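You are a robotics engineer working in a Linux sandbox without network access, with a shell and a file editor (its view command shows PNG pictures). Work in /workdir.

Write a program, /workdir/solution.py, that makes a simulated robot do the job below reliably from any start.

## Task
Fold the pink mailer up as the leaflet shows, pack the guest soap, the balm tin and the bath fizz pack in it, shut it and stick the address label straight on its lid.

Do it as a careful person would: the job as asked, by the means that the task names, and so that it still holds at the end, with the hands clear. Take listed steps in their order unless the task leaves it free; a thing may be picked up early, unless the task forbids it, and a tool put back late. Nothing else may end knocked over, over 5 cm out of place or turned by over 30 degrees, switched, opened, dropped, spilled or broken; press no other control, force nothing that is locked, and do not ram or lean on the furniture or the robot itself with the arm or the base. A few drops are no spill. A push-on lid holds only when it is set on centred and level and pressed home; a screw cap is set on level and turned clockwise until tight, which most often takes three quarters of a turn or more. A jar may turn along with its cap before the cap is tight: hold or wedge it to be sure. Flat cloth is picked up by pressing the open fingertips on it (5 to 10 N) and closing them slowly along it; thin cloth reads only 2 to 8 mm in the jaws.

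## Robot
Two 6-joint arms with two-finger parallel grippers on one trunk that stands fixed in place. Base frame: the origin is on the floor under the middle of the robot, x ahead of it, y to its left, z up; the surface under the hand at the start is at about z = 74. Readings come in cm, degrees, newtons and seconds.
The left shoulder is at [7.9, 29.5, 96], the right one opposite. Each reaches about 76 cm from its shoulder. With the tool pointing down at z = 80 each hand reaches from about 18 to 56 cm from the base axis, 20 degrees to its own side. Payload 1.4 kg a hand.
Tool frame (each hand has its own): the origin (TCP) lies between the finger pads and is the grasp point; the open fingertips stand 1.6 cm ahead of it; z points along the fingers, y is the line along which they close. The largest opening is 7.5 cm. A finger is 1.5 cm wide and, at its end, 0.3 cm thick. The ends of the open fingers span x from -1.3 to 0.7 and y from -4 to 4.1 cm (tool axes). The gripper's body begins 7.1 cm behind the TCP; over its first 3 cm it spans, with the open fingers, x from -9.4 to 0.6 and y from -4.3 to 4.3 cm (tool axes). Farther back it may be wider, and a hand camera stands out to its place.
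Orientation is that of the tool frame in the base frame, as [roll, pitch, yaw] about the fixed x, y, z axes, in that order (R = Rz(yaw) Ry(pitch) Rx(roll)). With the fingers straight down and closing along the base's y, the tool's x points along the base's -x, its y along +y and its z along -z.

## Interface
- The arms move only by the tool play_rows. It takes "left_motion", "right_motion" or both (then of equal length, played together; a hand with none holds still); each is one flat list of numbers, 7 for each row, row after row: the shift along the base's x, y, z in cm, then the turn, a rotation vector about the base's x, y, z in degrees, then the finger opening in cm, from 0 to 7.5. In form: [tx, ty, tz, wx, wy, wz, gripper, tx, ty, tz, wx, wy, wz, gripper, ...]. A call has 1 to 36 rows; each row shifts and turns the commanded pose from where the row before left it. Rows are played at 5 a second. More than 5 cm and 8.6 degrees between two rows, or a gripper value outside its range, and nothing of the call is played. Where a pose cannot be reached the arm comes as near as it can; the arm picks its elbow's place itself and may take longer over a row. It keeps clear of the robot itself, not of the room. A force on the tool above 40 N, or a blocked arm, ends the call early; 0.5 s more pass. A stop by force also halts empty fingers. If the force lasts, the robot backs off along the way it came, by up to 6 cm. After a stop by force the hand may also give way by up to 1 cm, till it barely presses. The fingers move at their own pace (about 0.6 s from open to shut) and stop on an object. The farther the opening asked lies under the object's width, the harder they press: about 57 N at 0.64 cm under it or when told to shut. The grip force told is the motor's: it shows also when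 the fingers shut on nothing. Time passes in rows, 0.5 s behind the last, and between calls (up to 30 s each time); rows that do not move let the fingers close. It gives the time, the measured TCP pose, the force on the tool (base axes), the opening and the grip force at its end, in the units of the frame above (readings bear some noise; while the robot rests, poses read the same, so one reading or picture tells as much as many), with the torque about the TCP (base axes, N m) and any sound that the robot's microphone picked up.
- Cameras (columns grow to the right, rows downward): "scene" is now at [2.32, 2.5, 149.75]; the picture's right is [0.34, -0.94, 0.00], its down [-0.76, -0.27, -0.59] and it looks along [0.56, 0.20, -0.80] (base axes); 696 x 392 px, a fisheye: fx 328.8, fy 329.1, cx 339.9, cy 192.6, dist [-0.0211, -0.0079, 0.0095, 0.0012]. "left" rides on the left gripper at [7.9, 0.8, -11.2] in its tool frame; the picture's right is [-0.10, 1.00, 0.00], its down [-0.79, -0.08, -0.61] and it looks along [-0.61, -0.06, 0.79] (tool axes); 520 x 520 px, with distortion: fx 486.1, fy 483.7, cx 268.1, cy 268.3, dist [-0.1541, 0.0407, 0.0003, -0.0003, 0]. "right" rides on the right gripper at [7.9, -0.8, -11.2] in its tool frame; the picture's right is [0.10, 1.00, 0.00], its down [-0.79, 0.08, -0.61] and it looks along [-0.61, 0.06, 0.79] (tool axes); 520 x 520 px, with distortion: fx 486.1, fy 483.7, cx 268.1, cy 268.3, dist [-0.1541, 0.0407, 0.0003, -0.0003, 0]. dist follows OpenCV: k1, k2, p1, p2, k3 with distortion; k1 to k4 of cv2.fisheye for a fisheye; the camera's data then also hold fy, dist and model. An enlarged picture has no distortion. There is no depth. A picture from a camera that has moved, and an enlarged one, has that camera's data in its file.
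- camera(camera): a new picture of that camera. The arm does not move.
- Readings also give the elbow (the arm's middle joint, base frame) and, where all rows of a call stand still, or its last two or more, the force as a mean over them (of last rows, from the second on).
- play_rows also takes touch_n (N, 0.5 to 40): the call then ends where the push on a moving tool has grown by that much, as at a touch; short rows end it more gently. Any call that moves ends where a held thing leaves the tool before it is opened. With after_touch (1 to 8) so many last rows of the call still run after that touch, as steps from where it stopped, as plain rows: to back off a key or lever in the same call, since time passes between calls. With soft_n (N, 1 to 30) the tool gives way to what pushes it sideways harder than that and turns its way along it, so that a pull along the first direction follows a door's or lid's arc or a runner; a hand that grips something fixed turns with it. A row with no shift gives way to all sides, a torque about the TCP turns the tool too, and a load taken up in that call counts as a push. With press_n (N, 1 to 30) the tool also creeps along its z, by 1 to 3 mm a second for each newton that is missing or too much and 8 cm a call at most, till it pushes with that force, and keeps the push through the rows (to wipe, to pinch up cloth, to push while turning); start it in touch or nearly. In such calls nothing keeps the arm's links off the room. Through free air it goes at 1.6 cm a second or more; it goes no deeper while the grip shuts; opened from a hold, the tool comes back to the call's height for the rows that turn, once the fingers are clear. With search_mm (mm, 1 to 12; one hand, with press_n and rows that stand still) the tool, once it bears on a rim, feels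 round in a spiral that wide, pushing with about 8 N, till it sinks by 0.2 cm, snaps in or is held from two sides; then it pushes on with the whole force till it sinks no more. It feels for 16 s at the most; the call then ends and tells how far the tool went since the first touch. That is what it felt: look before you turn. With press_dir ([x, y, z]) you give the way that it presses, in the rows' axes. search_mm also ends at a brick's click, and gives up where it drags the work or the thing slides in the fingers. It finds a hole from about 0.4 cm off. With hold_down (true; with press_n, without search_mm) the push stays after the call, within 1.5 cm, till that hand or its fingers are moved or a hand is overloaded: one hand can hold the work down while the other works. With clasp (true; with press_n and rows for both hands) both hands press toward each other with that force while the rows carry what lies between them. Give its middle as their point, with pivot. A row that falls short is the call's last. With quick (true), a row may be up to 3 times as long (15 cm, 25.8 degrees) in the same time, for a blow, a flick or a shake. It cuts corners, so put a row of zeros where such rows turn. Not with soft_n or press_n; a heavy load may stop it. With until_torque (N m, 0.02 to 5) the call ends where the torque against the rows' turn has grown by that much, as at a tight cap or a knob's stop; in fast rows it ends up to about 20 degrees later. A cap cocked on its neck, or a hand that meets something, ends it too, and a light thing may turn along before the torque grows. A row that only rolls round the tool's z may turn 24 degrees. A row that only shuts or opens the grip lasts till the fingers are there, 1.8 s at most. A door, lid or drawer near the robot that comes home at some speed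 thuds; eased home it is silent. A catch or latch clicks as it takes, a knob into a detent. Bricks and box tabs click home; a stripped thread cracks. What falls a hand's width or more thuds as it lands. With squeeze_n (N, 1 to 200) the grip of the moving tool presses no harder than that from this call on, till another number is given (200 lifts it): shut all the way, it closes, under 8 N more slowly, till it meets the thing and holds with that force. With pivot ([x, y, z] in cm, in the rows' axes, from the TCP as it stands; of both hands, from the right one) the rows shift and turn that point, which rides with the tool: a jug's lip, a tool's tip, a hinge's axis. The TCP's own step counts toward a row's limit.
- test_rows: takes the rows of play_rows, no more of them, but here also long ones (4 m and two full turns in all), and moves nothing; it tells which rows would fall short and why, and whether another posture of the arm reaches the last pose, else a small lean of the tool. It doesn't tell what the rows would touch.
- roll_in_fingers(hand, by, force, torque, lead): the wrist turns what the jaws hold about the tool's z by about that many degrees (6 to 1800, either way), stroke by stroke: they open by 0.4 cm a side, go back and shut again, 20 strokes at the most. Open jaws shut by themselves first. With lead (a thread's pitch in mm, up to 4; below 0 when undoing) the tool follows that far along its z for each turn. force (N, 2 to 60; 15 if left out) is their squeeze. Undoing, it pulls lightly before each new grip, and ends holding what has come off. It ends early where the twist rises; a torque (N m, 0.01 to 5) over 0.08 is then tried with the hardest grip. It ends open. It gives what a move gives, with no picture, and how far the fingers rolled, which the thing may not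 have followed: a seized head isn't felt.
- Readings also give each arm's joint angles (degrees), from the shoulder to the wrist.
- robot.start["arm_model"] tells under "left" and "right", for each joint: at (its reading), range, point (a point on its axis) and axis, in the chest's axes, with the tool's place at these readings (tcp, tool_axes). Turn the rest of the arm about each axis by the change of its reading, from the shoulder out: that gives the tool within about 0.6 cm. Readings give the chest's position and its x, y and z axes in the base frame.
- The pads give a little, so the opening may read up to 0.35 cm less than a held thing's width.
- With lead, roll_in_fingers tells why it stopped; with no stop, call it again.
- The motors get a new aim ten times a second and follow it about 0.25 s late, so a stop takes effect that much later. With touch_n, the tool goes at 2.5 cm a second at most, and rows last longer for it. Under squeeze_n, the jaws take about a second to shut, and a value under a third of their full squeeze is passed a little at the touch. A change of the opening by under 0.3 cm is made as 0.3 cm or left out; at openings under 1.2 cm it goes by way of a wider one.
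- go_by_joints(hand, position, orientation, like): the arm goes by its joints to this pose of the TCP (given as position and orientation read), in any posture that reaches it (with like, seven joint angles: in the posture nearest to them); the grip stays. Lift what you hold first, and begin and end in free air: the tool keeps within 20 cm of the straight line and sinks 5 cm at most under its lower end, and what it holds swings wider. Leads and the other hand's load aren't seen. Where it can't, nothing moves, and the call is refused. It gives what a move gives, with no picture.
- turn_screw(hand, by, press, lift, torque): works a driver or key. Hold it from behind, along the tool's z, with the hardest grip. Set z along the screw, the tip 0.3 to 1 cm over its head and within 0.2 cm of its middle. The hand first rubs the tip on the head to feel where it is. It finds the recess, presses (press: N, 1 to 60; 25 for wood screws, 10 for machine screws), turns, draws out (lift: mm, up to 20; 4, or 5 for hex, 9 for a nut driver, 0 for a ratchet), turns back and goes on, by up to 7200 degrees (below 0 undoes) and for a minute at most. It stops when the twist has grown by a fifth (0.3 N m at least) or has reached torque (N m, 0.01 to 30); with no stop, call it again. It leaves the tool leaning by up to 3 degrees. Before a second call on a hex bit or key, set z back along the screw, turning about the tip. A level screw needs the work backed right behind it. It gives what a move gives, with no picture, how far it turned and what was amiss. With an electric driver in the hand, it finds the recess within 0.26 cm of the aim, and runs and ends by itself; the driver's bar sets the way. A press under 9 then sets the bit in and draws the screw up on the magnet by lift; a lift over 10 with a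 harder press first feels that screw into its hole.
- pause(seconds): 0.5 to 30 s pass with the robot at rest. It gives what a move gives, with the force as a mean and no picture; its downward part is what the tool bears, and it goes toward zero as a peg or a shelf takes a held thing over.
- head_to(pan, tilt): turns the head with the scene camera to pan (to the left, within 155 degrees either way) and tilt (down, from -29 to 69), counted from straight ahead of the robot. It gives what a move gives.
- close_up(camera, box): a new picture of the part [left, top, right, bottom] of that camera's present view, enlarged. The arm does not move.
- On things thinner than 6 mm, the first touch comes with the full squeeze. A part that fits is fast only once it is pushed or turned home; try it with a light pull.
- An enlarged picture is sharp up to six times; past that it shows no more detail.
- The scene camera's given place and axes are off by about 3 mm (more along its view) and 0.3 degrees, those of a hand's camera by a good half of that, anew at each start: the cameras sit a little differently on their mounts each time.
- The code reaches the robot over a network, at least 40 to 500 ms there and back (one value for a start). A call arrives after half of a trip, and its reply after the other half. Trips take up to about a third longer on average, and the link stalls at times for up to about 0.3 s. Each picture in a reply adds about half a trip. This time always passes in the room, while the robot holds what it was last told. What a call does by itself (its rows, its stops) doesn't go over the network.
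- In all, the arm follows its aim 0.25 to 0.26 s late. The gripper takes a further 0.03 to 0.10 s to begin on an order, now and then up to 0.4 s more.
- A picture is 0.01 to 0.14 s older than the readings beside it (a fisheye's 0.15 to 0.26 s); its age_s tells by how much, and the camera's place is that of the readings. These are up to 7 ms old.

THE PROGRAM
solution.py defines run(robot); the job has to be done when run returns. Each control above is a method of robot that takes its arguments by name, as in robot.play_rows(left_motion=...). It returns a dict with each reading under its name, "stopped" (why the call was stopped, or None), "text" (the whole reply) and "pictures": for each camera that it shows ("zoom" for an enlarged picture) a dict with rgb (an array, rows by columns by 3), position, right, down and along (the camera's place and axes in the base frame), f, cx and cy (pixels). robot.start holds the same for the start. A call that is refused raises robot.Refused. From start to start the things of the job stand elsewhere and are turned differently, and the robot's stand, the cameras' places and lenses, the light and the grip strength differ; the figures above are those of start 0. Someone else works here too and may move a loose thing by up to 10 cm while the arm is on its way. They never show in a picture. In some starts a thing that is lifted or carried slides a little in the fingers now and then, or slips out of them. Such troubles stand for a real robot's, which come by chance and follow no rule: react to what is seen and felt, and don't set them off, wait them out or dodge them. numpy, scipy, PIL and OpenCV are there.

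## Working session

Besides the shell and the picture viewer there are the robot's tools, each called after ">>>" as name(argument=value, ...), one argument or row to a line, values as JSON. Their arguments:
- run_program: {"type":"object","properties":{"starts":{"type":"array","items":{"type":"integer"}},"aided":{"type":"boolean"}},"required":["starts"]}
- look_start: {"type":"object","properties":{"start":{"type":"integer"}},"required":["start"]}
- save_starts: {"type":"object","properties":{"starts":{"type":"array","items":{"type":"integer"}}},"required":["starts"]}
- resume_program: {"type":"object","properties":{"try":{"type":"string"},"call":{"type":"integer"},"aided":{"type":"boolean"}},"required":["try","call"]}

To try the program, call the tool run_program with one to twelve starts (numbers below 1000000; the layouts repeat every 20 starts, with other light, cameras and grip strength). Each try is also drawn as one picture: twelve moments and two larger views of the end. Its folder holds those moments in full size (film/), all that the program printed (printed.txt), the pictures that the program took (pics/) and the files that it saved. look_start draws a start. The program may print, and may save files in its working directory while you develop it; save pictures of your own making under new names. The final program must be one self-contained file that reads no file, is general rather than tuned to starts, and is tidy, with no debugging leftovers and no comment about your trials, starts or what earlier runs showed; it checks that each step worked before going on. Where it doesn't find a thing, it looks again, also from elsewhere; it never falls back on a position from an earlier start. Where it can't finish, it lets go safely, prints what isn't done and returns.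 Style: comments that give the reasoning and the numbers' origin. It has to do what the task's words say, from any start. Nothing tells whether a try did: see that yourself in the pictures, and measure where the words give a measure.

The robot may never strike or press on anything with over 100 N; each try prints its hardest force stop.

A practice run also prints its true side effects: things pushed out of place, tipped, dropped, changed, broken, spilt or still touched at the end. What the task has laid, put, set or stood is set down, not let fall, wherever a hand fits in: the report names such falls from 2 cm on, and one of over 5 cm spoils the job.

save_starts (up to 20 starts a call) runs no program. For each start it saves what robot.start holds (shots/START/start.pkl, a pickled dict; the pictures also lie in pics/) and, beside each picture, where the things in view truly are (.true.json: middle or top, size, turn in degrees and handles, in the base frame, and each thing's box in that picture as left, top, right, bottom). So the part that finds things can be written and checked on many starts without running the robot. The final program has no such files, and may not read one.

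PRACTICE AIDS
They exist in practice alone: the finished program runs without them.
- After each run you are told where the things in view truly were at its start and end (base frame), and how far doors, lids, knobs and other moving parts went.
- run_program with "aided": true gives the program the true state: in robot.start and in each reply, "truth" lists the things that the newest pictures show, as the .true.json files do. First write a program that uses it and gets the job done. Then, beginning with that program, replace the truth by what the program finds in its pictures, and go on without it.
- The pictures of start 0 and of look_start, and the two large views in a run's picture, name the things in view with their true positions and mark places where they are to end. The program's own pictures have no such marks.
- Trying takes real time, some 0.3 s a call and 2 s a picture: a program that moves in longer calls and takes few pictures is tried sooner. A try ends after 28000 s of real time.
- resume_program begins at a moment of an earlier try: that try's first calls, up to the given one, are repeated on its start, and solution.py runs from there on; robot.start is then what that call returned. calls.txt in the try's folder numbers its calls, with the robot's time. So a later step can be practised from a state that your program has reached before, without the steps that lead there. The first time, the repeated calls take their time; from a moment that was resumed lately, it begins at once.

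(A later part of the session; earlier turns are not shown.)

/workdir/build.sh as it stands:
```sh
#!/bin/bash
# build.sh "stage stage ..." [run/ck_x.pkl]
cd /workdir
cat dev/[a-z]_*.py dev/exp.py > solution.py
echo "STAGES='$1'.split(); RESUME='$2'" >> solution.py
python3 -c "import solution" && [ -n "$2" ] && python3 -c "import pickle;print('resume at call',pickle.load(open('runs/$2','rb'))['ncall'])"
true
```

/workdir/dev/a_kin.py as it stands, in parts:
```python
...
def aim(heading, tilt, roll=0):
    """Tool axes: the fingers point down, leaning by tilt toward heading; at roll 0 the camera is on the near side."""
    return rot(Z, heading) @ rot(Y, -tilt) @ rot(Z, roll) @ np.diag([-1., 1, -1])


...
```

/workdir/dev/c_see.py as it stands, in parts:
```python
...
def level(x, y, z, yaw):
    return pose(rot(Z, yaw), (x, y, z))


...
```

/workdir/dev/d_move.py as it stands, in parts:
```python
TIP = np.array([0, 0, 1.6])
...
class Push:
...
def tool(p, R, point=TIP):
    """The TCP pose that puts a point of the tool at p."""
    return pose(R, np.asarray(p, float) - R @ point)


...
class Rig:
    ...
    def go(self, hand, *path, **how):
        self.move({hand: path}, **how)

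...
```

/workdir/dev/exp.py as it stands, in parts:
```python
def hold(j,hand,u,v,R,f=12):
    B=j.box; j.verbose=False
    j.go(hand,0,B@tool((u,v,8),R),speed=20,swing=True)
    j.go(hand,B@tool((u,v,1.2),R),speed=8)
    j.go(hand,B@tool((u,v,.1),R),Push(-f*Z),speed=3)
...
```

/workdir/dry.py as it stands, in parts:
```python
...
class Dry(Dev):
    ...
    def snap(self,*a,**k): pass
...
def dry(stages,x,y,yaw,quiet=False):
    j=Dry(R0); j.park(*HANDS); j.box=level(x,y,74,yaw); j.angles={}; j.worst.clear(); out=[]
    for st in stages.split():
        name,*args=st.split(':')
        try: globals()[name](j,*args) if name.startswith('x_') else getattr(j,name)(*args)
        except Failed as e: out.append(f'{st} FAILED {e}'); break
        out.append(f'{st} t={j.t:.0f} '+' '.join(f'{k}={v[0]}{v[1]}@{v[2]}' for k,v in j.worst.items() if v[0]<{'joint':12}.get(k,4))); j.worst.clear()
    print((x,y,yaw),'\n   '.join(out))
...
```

>>> run_program(
  starts=[0,11,17,25],
  aided=true,
)

```text
start 0: the program ran to its end; ended at 89 s after 36 calls; force stops 0; side effects: gift box back is still touched; gift box left back ear is still touched; picture: runs/024_start0/film.png
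truly, at the start (base frame, cm): pink mailer middle [34.4, -7.5, 74.1], turned -92.0 degrees; guest soap middle [44.9, 43.3, 75.9], turned -178.0 degrees; pink mailer inside top [34.8, -7.5, 74.3], turned -92.0 degrees; balm tin middle [45.1, 35.5, 75.8], turned -178.0 degrees; bath fizz pack middle [45.4, 27.7, 76.0], turned -178.0 degrees; address label middle [45.2, -35.6, 81.5], turned -78.0 degrees; pink mailer front wall middle [26.2, -7.2, 74.1], turned to 0.0 degrees (shut 90.0, open 0.0); pink mailer left inner wall middle [35.1, 9.9, 74.1], turned to 0.0 degrees (shut 90.0, open 0.0); pink mailer right front ear middle [25.9, -18.1, 74.1], turned to -0.0 degrees (shut 90.0, open 0.0); pink mailer left wall top middle [35.0, 7.0, 74.1], turned to 0.0 degrees (shut 90.0, open 0.0); pink mailer left front ear middle [26.7, 3.8, 74.1], turned to -0.0 degrees (shut 90.0, open 0.0); gift board middle [45.1, 35.5, 74.4], turned -178.0 degrees; pink mailer right outer wall middle [34.0, -19.0, 74.1], turned to -0.0 degrees (shut 90.0, open 0.0); pink mailer left outer wall middle [34.9, 4.0, 74.1], turned to -0.0 degrees (shut 90.0, open 0.0); pink mailer right wall top middle [33.9, -22.0, 74.1], turned to 0.0 degrees (shut 90.0, open 0.0); pink mailer back wall middle [42.8, -7.8, 74.1], turned to -0.0 degrees (shut 90.0, open 0.0)
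truly, at the end (base frame, cm): pink mailer middle [34.5, -7.2, 74.2], turned -92.0 degrees; guest soap middle [44.9, 43.3, 75.9], turned -178.0 degrees; pink mailer inside top [34.9, -7.2, 74.3], turned -92.0 degrees; address label middle [45.2, -35.6, 81.5], turned -78.0 degrees; pink mailer left back ear middle [43.0, 3.5, 74.1], turned to -0.0 degrees (shut 90.0, open 0.0); pink mailer left outer wall middle [34.9, 4.3, 74.2], turned to 0.0 degrees (shut 90.0, open 0.0); pink mailer left wall top middle [35.0, 7.3, 74.2], turned to -0.0 degrees (shut 90.0, open 0.0); pink mailer left lid wing middle [51.4, 1.8, 74.2], turned to 0.0 degrees (shut 90.0, open 0.0); pink mailer left inner wall middle [35.1, 10.2, 74.2], turned to -0.0 degrees (shut 90.0, open 0.0); pink mailer back wall middle [42.8, -7.5, 74.1], turned to -0.0 degrees (shut 90.0, open 0.0); pink mailer lid middle [50.9, -7.8, 74.2], turned to 0.0 degrees (shut 90.0, open 0.0); pink mailer left front ear middle [26.7, 4.1, 74.2], turned to 0.0 degrees (shut 90.0, open 0.0); pink mailer front wall middle [26.2, -6.9, 74.2], turned to -0.0 degrees (shut 90.0, open 0.0); pink mailer tuck flap middle [58.7, -8.1, 74.2], turned to -0.0 degrees (shut 90.0, open 0.0); pink mailer right back ear middle [42.2, -18.4, 74.2], turned to 0.0 degrees (shut 90.0, open 0.0); pink mailer right lid wing middle [50.7, -17.4, 74.2], turned to 0.0 degrees (shut 90.0, open 0.0)
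truly, parts that move: pink mailer front wall turns from 90 (shut) to 0 (open) degrees: 0 at the start, 0 to 0 on the way, -0 at the end; pink mailer left inner wall turns from 90 (shut) to 0 (open) degrees: 0 at the start, 0 to 0 on the way, -0 at the end; pink mailer right front ear turns from 90 (shut) to 0 (open) degrees: -0 at the start, -0 to -0 on the way, -0 at the end; pink mailer left wall top turns from 90 (shut) to 0 (open) degrees: 0 at the start, 0 to 0 on the way, -0 at the end; pink mailer left front ear turns from 90 (shut) to 0 (open) degrees: -0 at the start, -0 to -0 on the way, 0 at the end; pink mailer right outer wall turns from 90 (shut) to 0 (open) degrees: -0 at the start, -0 to -0 on the way, -0 at the end; pink mailer left outer wall turns from 90 (shut) to 0 (open) degrees: -0 at the start, -0 to -0 on the way, 0 at the end; pink mailer right wall top turns from 90 (shut) to 0 (open) degrees: 0 at the start, 0 to 0 on the way, 0 at the end

start 11: the program ran to its end; ended at 105 s after 43 calls; force stops 0; side effects: gift box back is still touched; picture: runs/024_start11/film.png
truly, at the start (base frame, cm): pink mailer middle [33.3, 1.5, 74.1], turned -95.0 degrees; guest soap middle [45.3, 34.4, 75.9], turned -127.0 degrees; pink mailer inside top [33.7, 1.5, 74.3], turned -95.0 degrees; balm tin middle [51.6, 29.7, 75.8], turned -127.0 degrees; bath fizz pack middle [57.8, 25.0, 76.0], turned -127.0 degrees; address label middle [50.7, -42.9, 81.5], turned -78.0 degrees; pink mailer right outer wall middle [32.3, -9.9, 74.1], turned to -0.0 degrees (shut 90.0, open 0.0); pink mailer right wall top middle [32.1, -12.9, 74.1], turned to 0.0 degrees (shut 90.0, open 0.0); pink mailer right inner wall middle [31.8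, -15.8, 74.1], turned to 0.0 degrees (shut 90.0, open 0.0); pink mailer right front ear middle [24.2, -8.7, 74.1], turned to -0.0 degrees (shut 90.0, open 0.0); pink mailer right back ear middle [40.5, -10.1, 74.1], turned to 0.0 degrees (shut 90.0, open 0.0); pink mailer front wall middle [25.1, 2.3, 74.1], turned to -0.0 degrees (shut 90.0, open 0.0); pink mailer back wall middle [41.6, 0.8, 74.1], turned to -0.0 degrees (shut 90.0, open 0.0); pink mailer right lid wing middle [49.0, -9.5, 74.1], turned to 0.0 degrees (shut 90.0, open 0.0); pink mailer lid middle [49.7, 0.1, 74.1], turned to -0.0 degrees (shut 90.0, open 0.0); pink mailer left outer wall middle [34.3, 13.0, 74.1], turned to -0.0 degrees (shut 90.0, open 0.0)
truly, at the end (base frame, cm): pink mailer middle [33.0, 0.6, 74.2], turned -95.0 degrees; guest soap middle [45.3, 34.4, 75.9], turned -127.0 degrees; pink mailer inside top [33.4, 0.6, 74.3], turned -95.0 degrees; balm tin middle [51.6, 29.7, 75.8], turned -127.0 degrees; bath fizz pack middle [57.8, 25.0, 76.0], turned -127.0 degrees; pink mailer back wall middle [41.3, -0.2, 74.1], turned to 0.0 degrees (shut 90.0, open 0.0); pink mailer right back ear middle [40.1, -11.1, 74.2], turned to 0.0 degrees (shut 90.0, open 0.0); pink mailer lid middle [49.4, -0.9, 74.2], turned to 0.1 degrees (shut 90.0, open 0.0); pink mailer right lid wing middle [48.6, -10.5, 74.2], turned to 0.0 degrees (shut 90.0, open 0.0); pink mailer right outer wall middle [32.0, -10.8, 74.2], turned to 0.0 degrees (shut 90.0, open 0.0); pink mailer left back ear middle [42.2, 10.7, 74.6], turned to 10.5 degrees (shut 90.0, open 0.0); pink mailer left inner wall middle [34.7, 17.9, 74.2], turned to -0.0 degrees (shut 90.0, open 0.0); pink mailer left wall top middle [34.4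, 15.0, 74.2], turned to 0.0 degrees (shut 90.0, open 0.0); pink mailer right wall top middle [31.7, -13.8, 74.2], turned to 0.0 degrees (shut 90.0, open 0.0); pink mailer left outer wall middle [34.1, 12.1, 74.2], turned to 0.0 degrees (shut 90.0, open 0.0); pink mailer left lid wing middle [50.4, 8.6, 74.2], turned to 0.3 degrees (shut 90.0, open 0.0)
truly, parts that move: pink mailer right outer wall turns from 90 (shut) to 0 (open) degrees: -0 at the start, -0 to -0 on the way, 0 at the end; pink mailer right wall top turns from 90 (shut) to 0 (open) degrees: 0 at the start, 0 to 0 on the way, 0 at the end; pink mailer right inner wall turns from 90 (shut) to 0 (open) degrees: 0 at the start, 0 to 0 on the way, 0 at the end; pink mailer right front ear turns from 90 (shut) to 0 (open) degrees: -0 at the start, -0 to -0 on the way, -0 at the end; pink mailer right back ear turns from 90 (shut) to 0 (open) degrees: 0 at the start, 0 to 0 on the way, 0 at the end; pink mailer front wall turns from 90 (shut) to 0 (open) degrees: -0 at the start, -0 to -0 on the way, -0 at the end; pink mailer back wall turns from 90 (shut) to 0 (open) degrees: -0 at the start, -0 to -0 on the way, 0 at the end; pink mailer right lid wing turns from 90 (shut) to 0 (open) degrees: 0 at the start, 0 to 0 on the way, 0 at the end

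start 17: the program ran to its end; ended at 89 s after 36 calls; force stops 0; side effects: gift box back is still touched; gift box left back ear is still touched; picture: runs/024_start17/film.png
truly, at the start (base frame, cm): pink mailer middle [35.4, -3.0, 74.1], turned -102.0 degrees; guest soap middle [37.2, 29.3, 75.9], turned -81.0 degrees; pink mailer inside top [35.8, -3.1, 74.3], turned -102.0 degrees; balm tin middle [44.9, 30.6, 75.8], turned -81.0 degrees; bath fizz pack middle [52.6, 31.8, 76.0], turned -81.0 degrees; address label middle [41.2, -44.3, 81.5], turned -120.0 degrees; pink mailer right front ear middle [25.2, -12.1, 74.1], turned to -0.0 degrees (shut 90.0, open 0.0); pink mailer front wall middle [27.4, -1.3, 74.1], turned to 0.0 degrees (shut 90.0, open 0.0); pink mailer right outer wall middle [33.1, -14.3, 74.1], turned to -0.0 degrees (shut 90.0, open 0.0); pink mailer right wall top middle [32.5, -17.2, 74.1], turned to 0.0 degrees (shut 90.0, open 0.0); pink mailer left inner wall middle [39.0, 14.0, 74.1], turned to 0.0 degrees (shut 90.0, open 0.0); pink mailer right inner wall middle [31.9, -20.1, 74.1], turned to 0.0 degrees (shut 90.0, open 0.0); gift board middle [44.9, 30.6, 74.4], turned -81.0 degrees; pink mailer left wall top middle [38.4, 11.1, 74.1], turned to 0.0 degrees (shut 90.0, open 0.0); pink mailer left front ear middle [29.7, 9.4, 74.1], turned to -0.0 degrees (shut 90.0, open 0.0); pink mailer left outer wall middle [37.8, 8.2, 74.1], turned to -0.0 degrees (shut 90.0, open 0.0)
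truly, at the end (base frame, cm): pink mailer middle [35.5, -3.0, 74.2], turned -102.0 degrees; pink mailer inside top [35.9, -3.1, 74.3], turned -102.0 degrees; address label middle [41.2, -44.3, 81.5], turned -120.0 degrees; pink mailer left back ear middle [45.7, 6.1, 74.2], turned to 0.1 degrees (shut 90.0, open 0.0); pink mailer left outer wall middle [37.8, 8.3, 74.2], turned to 0.0 degrees (shut 90.0, open 0.0); pink mailer left wall top middle [38.4, 11.2, 74.2], turned to -0.0 degrees (shut 90.0, open 0.0); pink mailer left lid wing middle [53.7, 3.0, 74.2], turned to 0.0 degrees (shut 90.0, open 0.0); pink mailer back wall middle [43.6, -4.7, 74.1], turned to 0.0 degrees (shut 90.0, open 0.0); pink mailer left inner wall middle [39.0, 14.1, 74.2], turned to -0.0 degrees (shut 90.0, open 0.0); pink mailer lid middle [51.6, -6.4, 74.2], turned to 0.0 degrees (shut 90.0, open 0.0); pink mailer left front ear middle [29.7, 9.4, 74.2], turned to 0.0 degrees (shut 90.0, open 0.0); pink mailer front wall middle [27.4, -1.3, 74.2], turned to -0.0 degrees (shut 90.0, open 0.0); pink mailer tuck flap middle [59.2, -8.0, 74.2], turned to -0.0 degrees (shut 90.0, open 0.0); pink mailer right back ear middle [41.2, -15.4, 74.2], turned to 0.0 degrees (shut 90.0, open 0.0); pink mailer right lid wing middle [49.7, -15.8, 74.2], turned to 0.0 degrees (shut 90.0, open 0.0); pink mailer right outer wall middle [33.1, -14.2, 74.2], turned to 0.0 degrees (shut 90.0, open 0.0)
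truly, parts that move: pink mailer right front ear turns from 90 (shut) to 0 (open) degrees: -0 at the start, -0 to -0 on the way, -0 at the end; pink mailer front wall turns from 90 (shut) to 0 (open) degrees: 0 at the start, 0 to 0 on the way, -0 at the end; pink mailer right outer wall turns from 90 (shut) to 0 (open) degrees: -0 at the start, -0 to -0 on the way, 0 at the end; pink mailer right wall top turns from 90 (shut) to 0 (open) degrees: 0 at the start, 0 to 0 on the way, 0 at the end; pink mailer left inner wall turns from 90 (shut) to 0 (open) degrees: 0 at the start, 0 to 0 on the way, -0 at the end; pink mailer right inner wall turns from 90 (shut) to 0 (open) degrees: 0 at the start, 0 to 0 on the way, 0 at the end; pink mailer left wall top turns from 90 (shut) to 0 (open) degrees: 0 at the start, 0 to 0 on the way, -0 at the end; pink mailer left front ear turns from 90 (shut) to 0 (open) degrees: -0 at the start, -0 to -0 on the way, 0 at the end

start 25: the program ran to its end; ended at 90 s after 36 calls; force stops 0; side effects: gift box back is still touched; gift box left back ear is still touched; picture: runs/024_start25/film.png
truly, at the start (base frame, cm): pink mailer middle [40.2, -1.0, 74.1], turned -87.0 degrees; guest soap middle [48.1, 23.7, 75.9], turned -64.0 degrees; pink mailer inside top [40.6, -1.0, 74.3], turned -87.0 degrees; balm tin middle [55.1, 27.2, 75.8], turned -64.0 degrees; bath fizz pack middle [62.1, 30.6, 76.0], turned -64.0 degrees; address label middle [48.3, -43.4, 81.5], turned -80.0 degrees; pink mailer right front ear middle [32.6, -12.3, 74.1], turned to -0.0 degrees (shut 90.0, open 0.0); pink mailer right outer wall middle [40.7, -12.5, 74.1], turned to -0.0 degrees (shut 90.0, open 0.0);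 pink mailer right wall top middle [40.9, -15.5, 74.1], turned to 0.0 degrees (shut 90.0, open 0.0); pink mailer front wall middle [32.0, -1.4, 74.1], turned to 0.0 degrees (shut 90.0, open 0.0); pink mailer right inner wall middle [41.0, -18.4, 74.1], turned to 0.0 degrees (shut 90.0, open 0.0); pink mailer right back ear middle [48.9, -11.6, 74.1], turned to 0.0 degrees (shut 90.0, open 0.0); pink mailer back wall middle [48.5, -0.7, 74.1], turned to -0.0 degrees (shut 90.0, open 0.0); pink mailer left front ear middle [31.6, 9.6, 74.1], turned to -0.0 degrees (shut 90.0, open 0.0); pink mailer left outer wall middle [39.7, 10.5, 74.1], turned to -0.0 degrees (shut 90.0, open 0.0); pink mailer right lid wing middle [57.2, -9.9, 74.1], turned to 0.0 degrees (shut 90.0, open 0.0)
truly, at the end (base frame, cm): pink mailer middle [40.2, -0.9, 74.2], turned -87.0 degrees; guest soap middle [48.1, 23.7, 75.9], turned -64.0 degrees; pink mailer inside top [40.6, -0.8, 74.3], turned -87.0 degrees; balm tin middle [55.1, 27.2, 75.8], turned -64.0 degrees; address label middle [48.3, -43.4, 81.5], turned -80.0 degrees; pink mailer left back ear middle [47.9, 10.4, 74.2], turned to 0.2 degrees (shut 90.0, open 0.0); pink mailer left outer wall middle [39.7, 10.6, 74.2], turned to 0.0 degrees (shut 90.0, open 0.0); pink mailer left wall top middle [39.6, 13.6, 74.2], turned to -0.0 degrees (shut 90.0, open 0.0); pink mailer left lid wing middle [56.4, 9.5, 74.2], turned to 0.0 degrees (shut 90.0, open 0.0); pink mailer left inner wall middle [39.5, 16.5, 74.2], turned to -0.0 degrees (shut 90.0, open 0.0); pink mailer back wall middle [48.5, -0.5, 74.1], turned to -0.0 degrees (shut 90.0, open 0.0); pink mailer lid middle [56.7, -0.1, 74.2], turned to 0.0 degrees (shut 90.0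, open 0.0); pink mailer left front ear middle [31.6, 9.7, 74.2], turned to 0.0 degrees (shut 90.0, open 0.0); pink mailer front wall middle [32.0, -1.2, 74.2], turned to -0.0 degrees (shut 90.0, open 0.0); gift board middle [55.1, 27.2, 74.4], turned -64.0 degrees; pink mailer tuck flap middle [64.4, 0.2, 74.2], turned to -0.0 degrees (shut 90.0, open 0.0)
truly, parts that move: pink mailer right front ear turns from 90 (shut) to 0 (open) degrees: -0 at the start, -0 to -0 on the way, -0 at the end; pink mailer right outer wall turns from 90 (shut) to 0 (open) degrees: -0 at the start, -0 to -0 on the way, -0 at the end; pink mailer right wall top turns from 90 (shut) to 0 (open) degrees: 0 at the start, 0 to 0 on the way, 0 at the end; pink mailer front wall turns from 90 (shut) to 0 (open) degrees: 0 at the start, 0 to 0 on the way, -0 at the end; pink mailer right inner wall turns from 90 (shut) to 0 (open) degrees: 0 at the start, 0 to 0 on the way, 0 at the end; pink mailer right back ear turns from 90 (shut) to 0 (open) degrees: 0 at the start, 0 to 0 on the way, 0 at the end; pink mailer back wall turns from 90 (shut) to 0 (open) degrees: -0 at the start, -0 to -0 on the way, -0 at the end; pink mailer left front ear turns from 90 (shut) to 0 (open) degrees: -0 at the start, -0 to -0 on the way, 0 at the end
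```

```bash
cd /workdir && for d in $(ls -d runs/* | tail -4); do echo $d; grep -v "^left\|^right" $d/log.txt | cut -c1-150; done
```

```text
runs/024_start0
== calibrate done: call 31 t 77.9 {'hands': (25.4, [9, 9], 6), 'trunk': (7.6, [4], 27), 'table': (10.6, [5], 21), 'joint': (8.0, [5], 29)}
== x_first done: call 31 t 77.9 {}
34 l[ 7.5 14.3 -0. ] e[-0.2 0.2 0.1] w7.5 box[-0.3 0.1 0.2] -0/0
35 l[ 7.5 14.2 -0. ] e[-0.2 0.1 0.1] w6.5 box[-0.2 0.4 0.2] -0/0
36 l[ 7.4 14.3 -0.2] e[-0.3 0.1 -0. ] w6.5 box[-0.2 0.4 0.2] -0/0
40,S=14,N=22)
    ~~~~~~~~^^^^^^^^^^^^^^^^^^^^^^^^^^^^^^^^^^^^^^^^^^^^^^^^^
  File "solution.py", line 680, in pinch_up
    j.go(hand,*path,speed=5)
    ~~~~^^^^^^^^^^^^^^^^^^^^
  File "solution.py", line 461, in go
    self.move({hand: path}, **how)
    ~~~~~~~~~^^^^^^^^^^^^^^^^^^^^^
  File "solution.py", line 440, in move
    steps = {hand: self.sampled(hand, path, speed, swing) for hand, path in paths.items()}
                   ~~~~~~~~~~~~^^^^^^^^^^^^^^^^^^^^^^^^^^
  File "solution.py", line 425, in sampled
    raise Failed(f"the {hand} hand cannot reach {goal[:3, 3].round(1)} {end.round()}")
<run_path>.Failed: the left hand cannot reach [42.8  2.  76.4] [-38.  79.  27.  82.  11. -37.]

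runs/024_start11
== calibrate done: call 31 t 76.9 {'hands': (28.6, [15, 9], 19), 'trunk': (6.3, [4], 27), 'table': (10.6, [4], 8), 'joint': (10.2, [5], 16)}
== x_first done: call 31 t 76.9 {}
34 l[ 7.5 14. -0.2] e[-0.2 -0.2 -0. ] w7.5 box[ 0.5 -0.3 0.1] -0/0
35 l[ 7.4 14.1 -0.2] e[-0.3 -0.1 -0. ] w6.8 box[ 0.6 -0.2 0.2] -0/0
36 l[ 7.4 14.3 -0.4] e[-0.3 0.2 -0.2] w6.3 box[ 0.6 -0.2 0.2] -0/0
37 l[ 7.5 13.1 3. ] e[-0.2 0.4 -0.3] w4.8 box[ 0.5 -0.6 0.2] -0/0 LBe=34
38 l[ 7.6 13.2 5.7] e[-0.1 0. -0.1] w7.5 box[ 0.3 -1.2 0.2] -0/0 LBe=10
39 l[ 7.7 13.7 7.6] e[-0. 0.2 -0.2] w7.5 box[ 0.3 -1.2 0.2] -0/0 LBe=10
40 l[ 6.7 20.2 7.1] e[-0.3 0.3 -0.3] w7.5 box[ 0.5 -0.3 0.2] -0/0 LBe=10
Traceback (most recent call last):
  File "solution.py", line 626, in run
    globals()[name](j, *args) if name.startswith('x_') else getattr(j, name)(*args)
    ~~~~~~~~~~~~~~~^^^^^^^^^^
  File "solution.py", line 703, in x_ear
    sweep(j,'left',(7.7,8.48,0),Y,5.3,aim(-90,42,90),(90,170))
    ^^^^^
NameError: name 'sweep' is not defined

runs/024_start17
== calibrate done: call 31 t 77.5 {'hands': (25.2, [5, 11], 1), 'trunk': (7.7, [4], 27), 'table': (10.7, [5], 21), 'joint': (9.8, [5], 29)}
== x_first done: call 31 t 77.5 {}
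34 l[ 7.6 13.8 -0.2] e[-0.1 -0.3 -0. ] w7.5 box[0.8 0.1 0.2] -1/0
35 l[ 7.6 13.9 -0.2] e[-0.1 -0.3 -0. ] w7.1 box[0.8 0.1 0.2] -1/0
36 l[ 7.6 14. -0.3] e[-0.1 -0.2 -0.2] w6.8 box[0.8 0.1 0.2] -1/0
40,S=14,N=22)
    ~~~~~~~~^^^^^^^^^^^^^^^^^^^^^^^^^^^^^^^^^^^^^^^^^^^^^^^^^
  File "solution.py", line 680, in pinch_up
    j.go(hand,*path,speed=5)
    ~~~~^^^^^^^^^^^^^^^^^^^^
  File "solution.py", line 461, in go
    self.move({hand: path}, **how)
    ~~~~~~~~~^^^^^^^^^^^^^^^^^^^^^
  File "solution.py", line 440, in move
    steps = {hand: self.sampled(hand, path, speed, swing) for hand, path in paths.items()}
                   ~~~~~~~~~~~~^^^^^^^^^^^^^^^^^^^^^^^^^^
  File "solution.py", line 425, in sampled
    raise Failed(f"the {hand} hand cannot reach {goal[:3, 3].round(1)} {end.round()}")
<run_path>.Failed: the left hand cannot reach [44.1  4.8 76.8] [-38.  86.  14.  90.  19. -28.]

runs/024_start25
== calibrate done: call 31 t 78.6 {'hands': (27.8, [9, 15], 6), 'trunk': (11.4, [0], 6), 'table': (10.7, [5], 21), 'joint': (10.5, [3], 1)}
== x_first done: call 31 t 78.6 {}
34 l[ 7.5 14. 0. ] e[-0.2 -0.2 0.1] w7.5 box[-0.4 0.2 0.1] 1/0
35 l[ 7.5 14. 0. ] e[-0.2 -0.2 0.1] w7.0 box[-0.4 0.3 0.2] 1/0
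36 l[ 7.5 14.2 -0.1] e[-0.2 0.1 0. ] w6.7 box[-0.4 0.3 0.2] 1/0
40,S=14,N=22)
    ~~~~~~~~^^^^^^^^^^^^^^^^^^^^^^^^^^^^^^^^^^^^^^^^^^^^^^^^^
  File "solution.py", line 680, in pinch_up
    j.go(hand,*path,speed=5)
    ~~~~^^^^^^^^^^^^^^^^^^^^
  File "solution.py", line 461, in go
    self.move({hand: path}, **how)
    ~~~~~~~~~^^^^^^^^^^^^^^^^^^^^^
  File "solution.py", line 440, in move
    steps = {hand: self.sampled(hand, path, speed, swing) for hand, path in paths.items()}
                   ~~~~~~~~~~~~^^^^^^^^^^^^^^^^^^^^^^^^^^
  File "solution.py", line 425, in sampled
    raise Failed(f"the {hand} hand cannot reach {goal[:3, 3].round(1)} {end.round()}")
<run_path>.Failed: the left hand cannot reach [47.9  9.  76.4] [-28.  86.  14.  88.  12. -31.]
```

```bash
cd /workdir
cat >> dev/exp.py <<'EOF'
def x_re(j): j.box=j.box@level(-.2,1,0,-1)
def x_hold(j): hold(j,'left',2.5,5,aim(-90,35,90))
def x_fs(j):
    B=j.box; hand='right'; R=aim(10,36,-90); j.point=TIP; r=3.8
    T=lambda d,z,R=R:B@tool((-5.65-d,-4,z),R)
    A=lambda a,R=R,r=r:T(r*np.cos(np.radians(a)),.13+r*np.sin(np.radians(a)),R)
    R=aim(0,36,90); T.__defaults__=(R,); A.__defaults__=(R,r)
    j.verbose=False
    j.go(hand,0,T(7,7),speed=20,swing=True)
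    j.go(hand,T(6.5,.2))
    j.verbose=True
    j.go(hand,T(4,.5),speed=3)
    j.go(hand,A(25,R,3),speed=3)
    j.go(hand,A(50,R,3.3),speed=3)
    for a in (90,170):
        j.go(hand,*[A(x) for x in np.linspace(50,a,7)],speed=5,rest=3)
        j.go(hand,*[A(x) for x in np.linspace(a,a/2-20,7)],speed=8)
    R2=aim(0,0,90)
    j.go(hand,T(4,8),T(-3,8,R2),A(140,R2),speed=10)
    for a in (70,50,30):
        j.go(hand,*[A(x,R2) for x in np.linspace(130,a,5)],speed=5,rest=3)
        j.go(hand,*[A(x,R2) for x in np.linspace(a,130,5)],speed=8)
    j.go(hand,T(-3,9,R2))
def x_cat(j):
    B=j.box; hand='right'; R=aim(30,20,0); j.verbose=False
    j.go(hand,B@tool((21,-3,8),R),speed=15,swing=True)
    j.verbose=True
    j.go(hand,B@tool((21,-3,.1),R),Push(-8*Z),speed=4)
    for u in (18,16,14,12): j.go(hand,B@tool((u,-3,.1),R),speed=3)
    j.snap()
    j.go(hand,Push(),B@tool((24,-3,12),R),speed=6)
    j.snap()
EOF
python3 dry.py "x_hold x_fs x_cat"; ./build.sh "x_re x_hold x_fs x_cat" 023_start5/ck_x_front.pkl
```

```text
(40.2, -1, 3) x_hold t=11 table=3.8[4]@4
   x_fs t=57 hands=1.0[6, 6]@14 trunk=-0.2[8]@6 table=3.8[4]@6
   x_cat FAILED the right hand cannot reach [60.9 -3.2 83.5] [26. 78. 14. 68.  2. -7.]
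resume at call 61
```

```bash
cd /workdir && ls && wc -l dev/*.py
```

```text
L
build.sh
dev
dry.py
mont.py
pics
runs
shots
solution.py
start0
  113 dev/a_kin.py
   72 dev/b_model.py
   48 dev/b_shape.py
   95 dev/c_see.py
  234 dev/d_move.py
    4 dev/e_job.py
  107 dev/exp.py
   17 dev/kin0.py
   11 dev/lib.py
   48 dev/t1.py
   26 dev/t2.py
   16 dev/t3.py
   30 dev/t4.py
   11 dev/t5.py
    6 dev/t6.py
   15 dev/t7.py
   35 dev/x1.py
   64 dev/z_dev.py
  952 total
```

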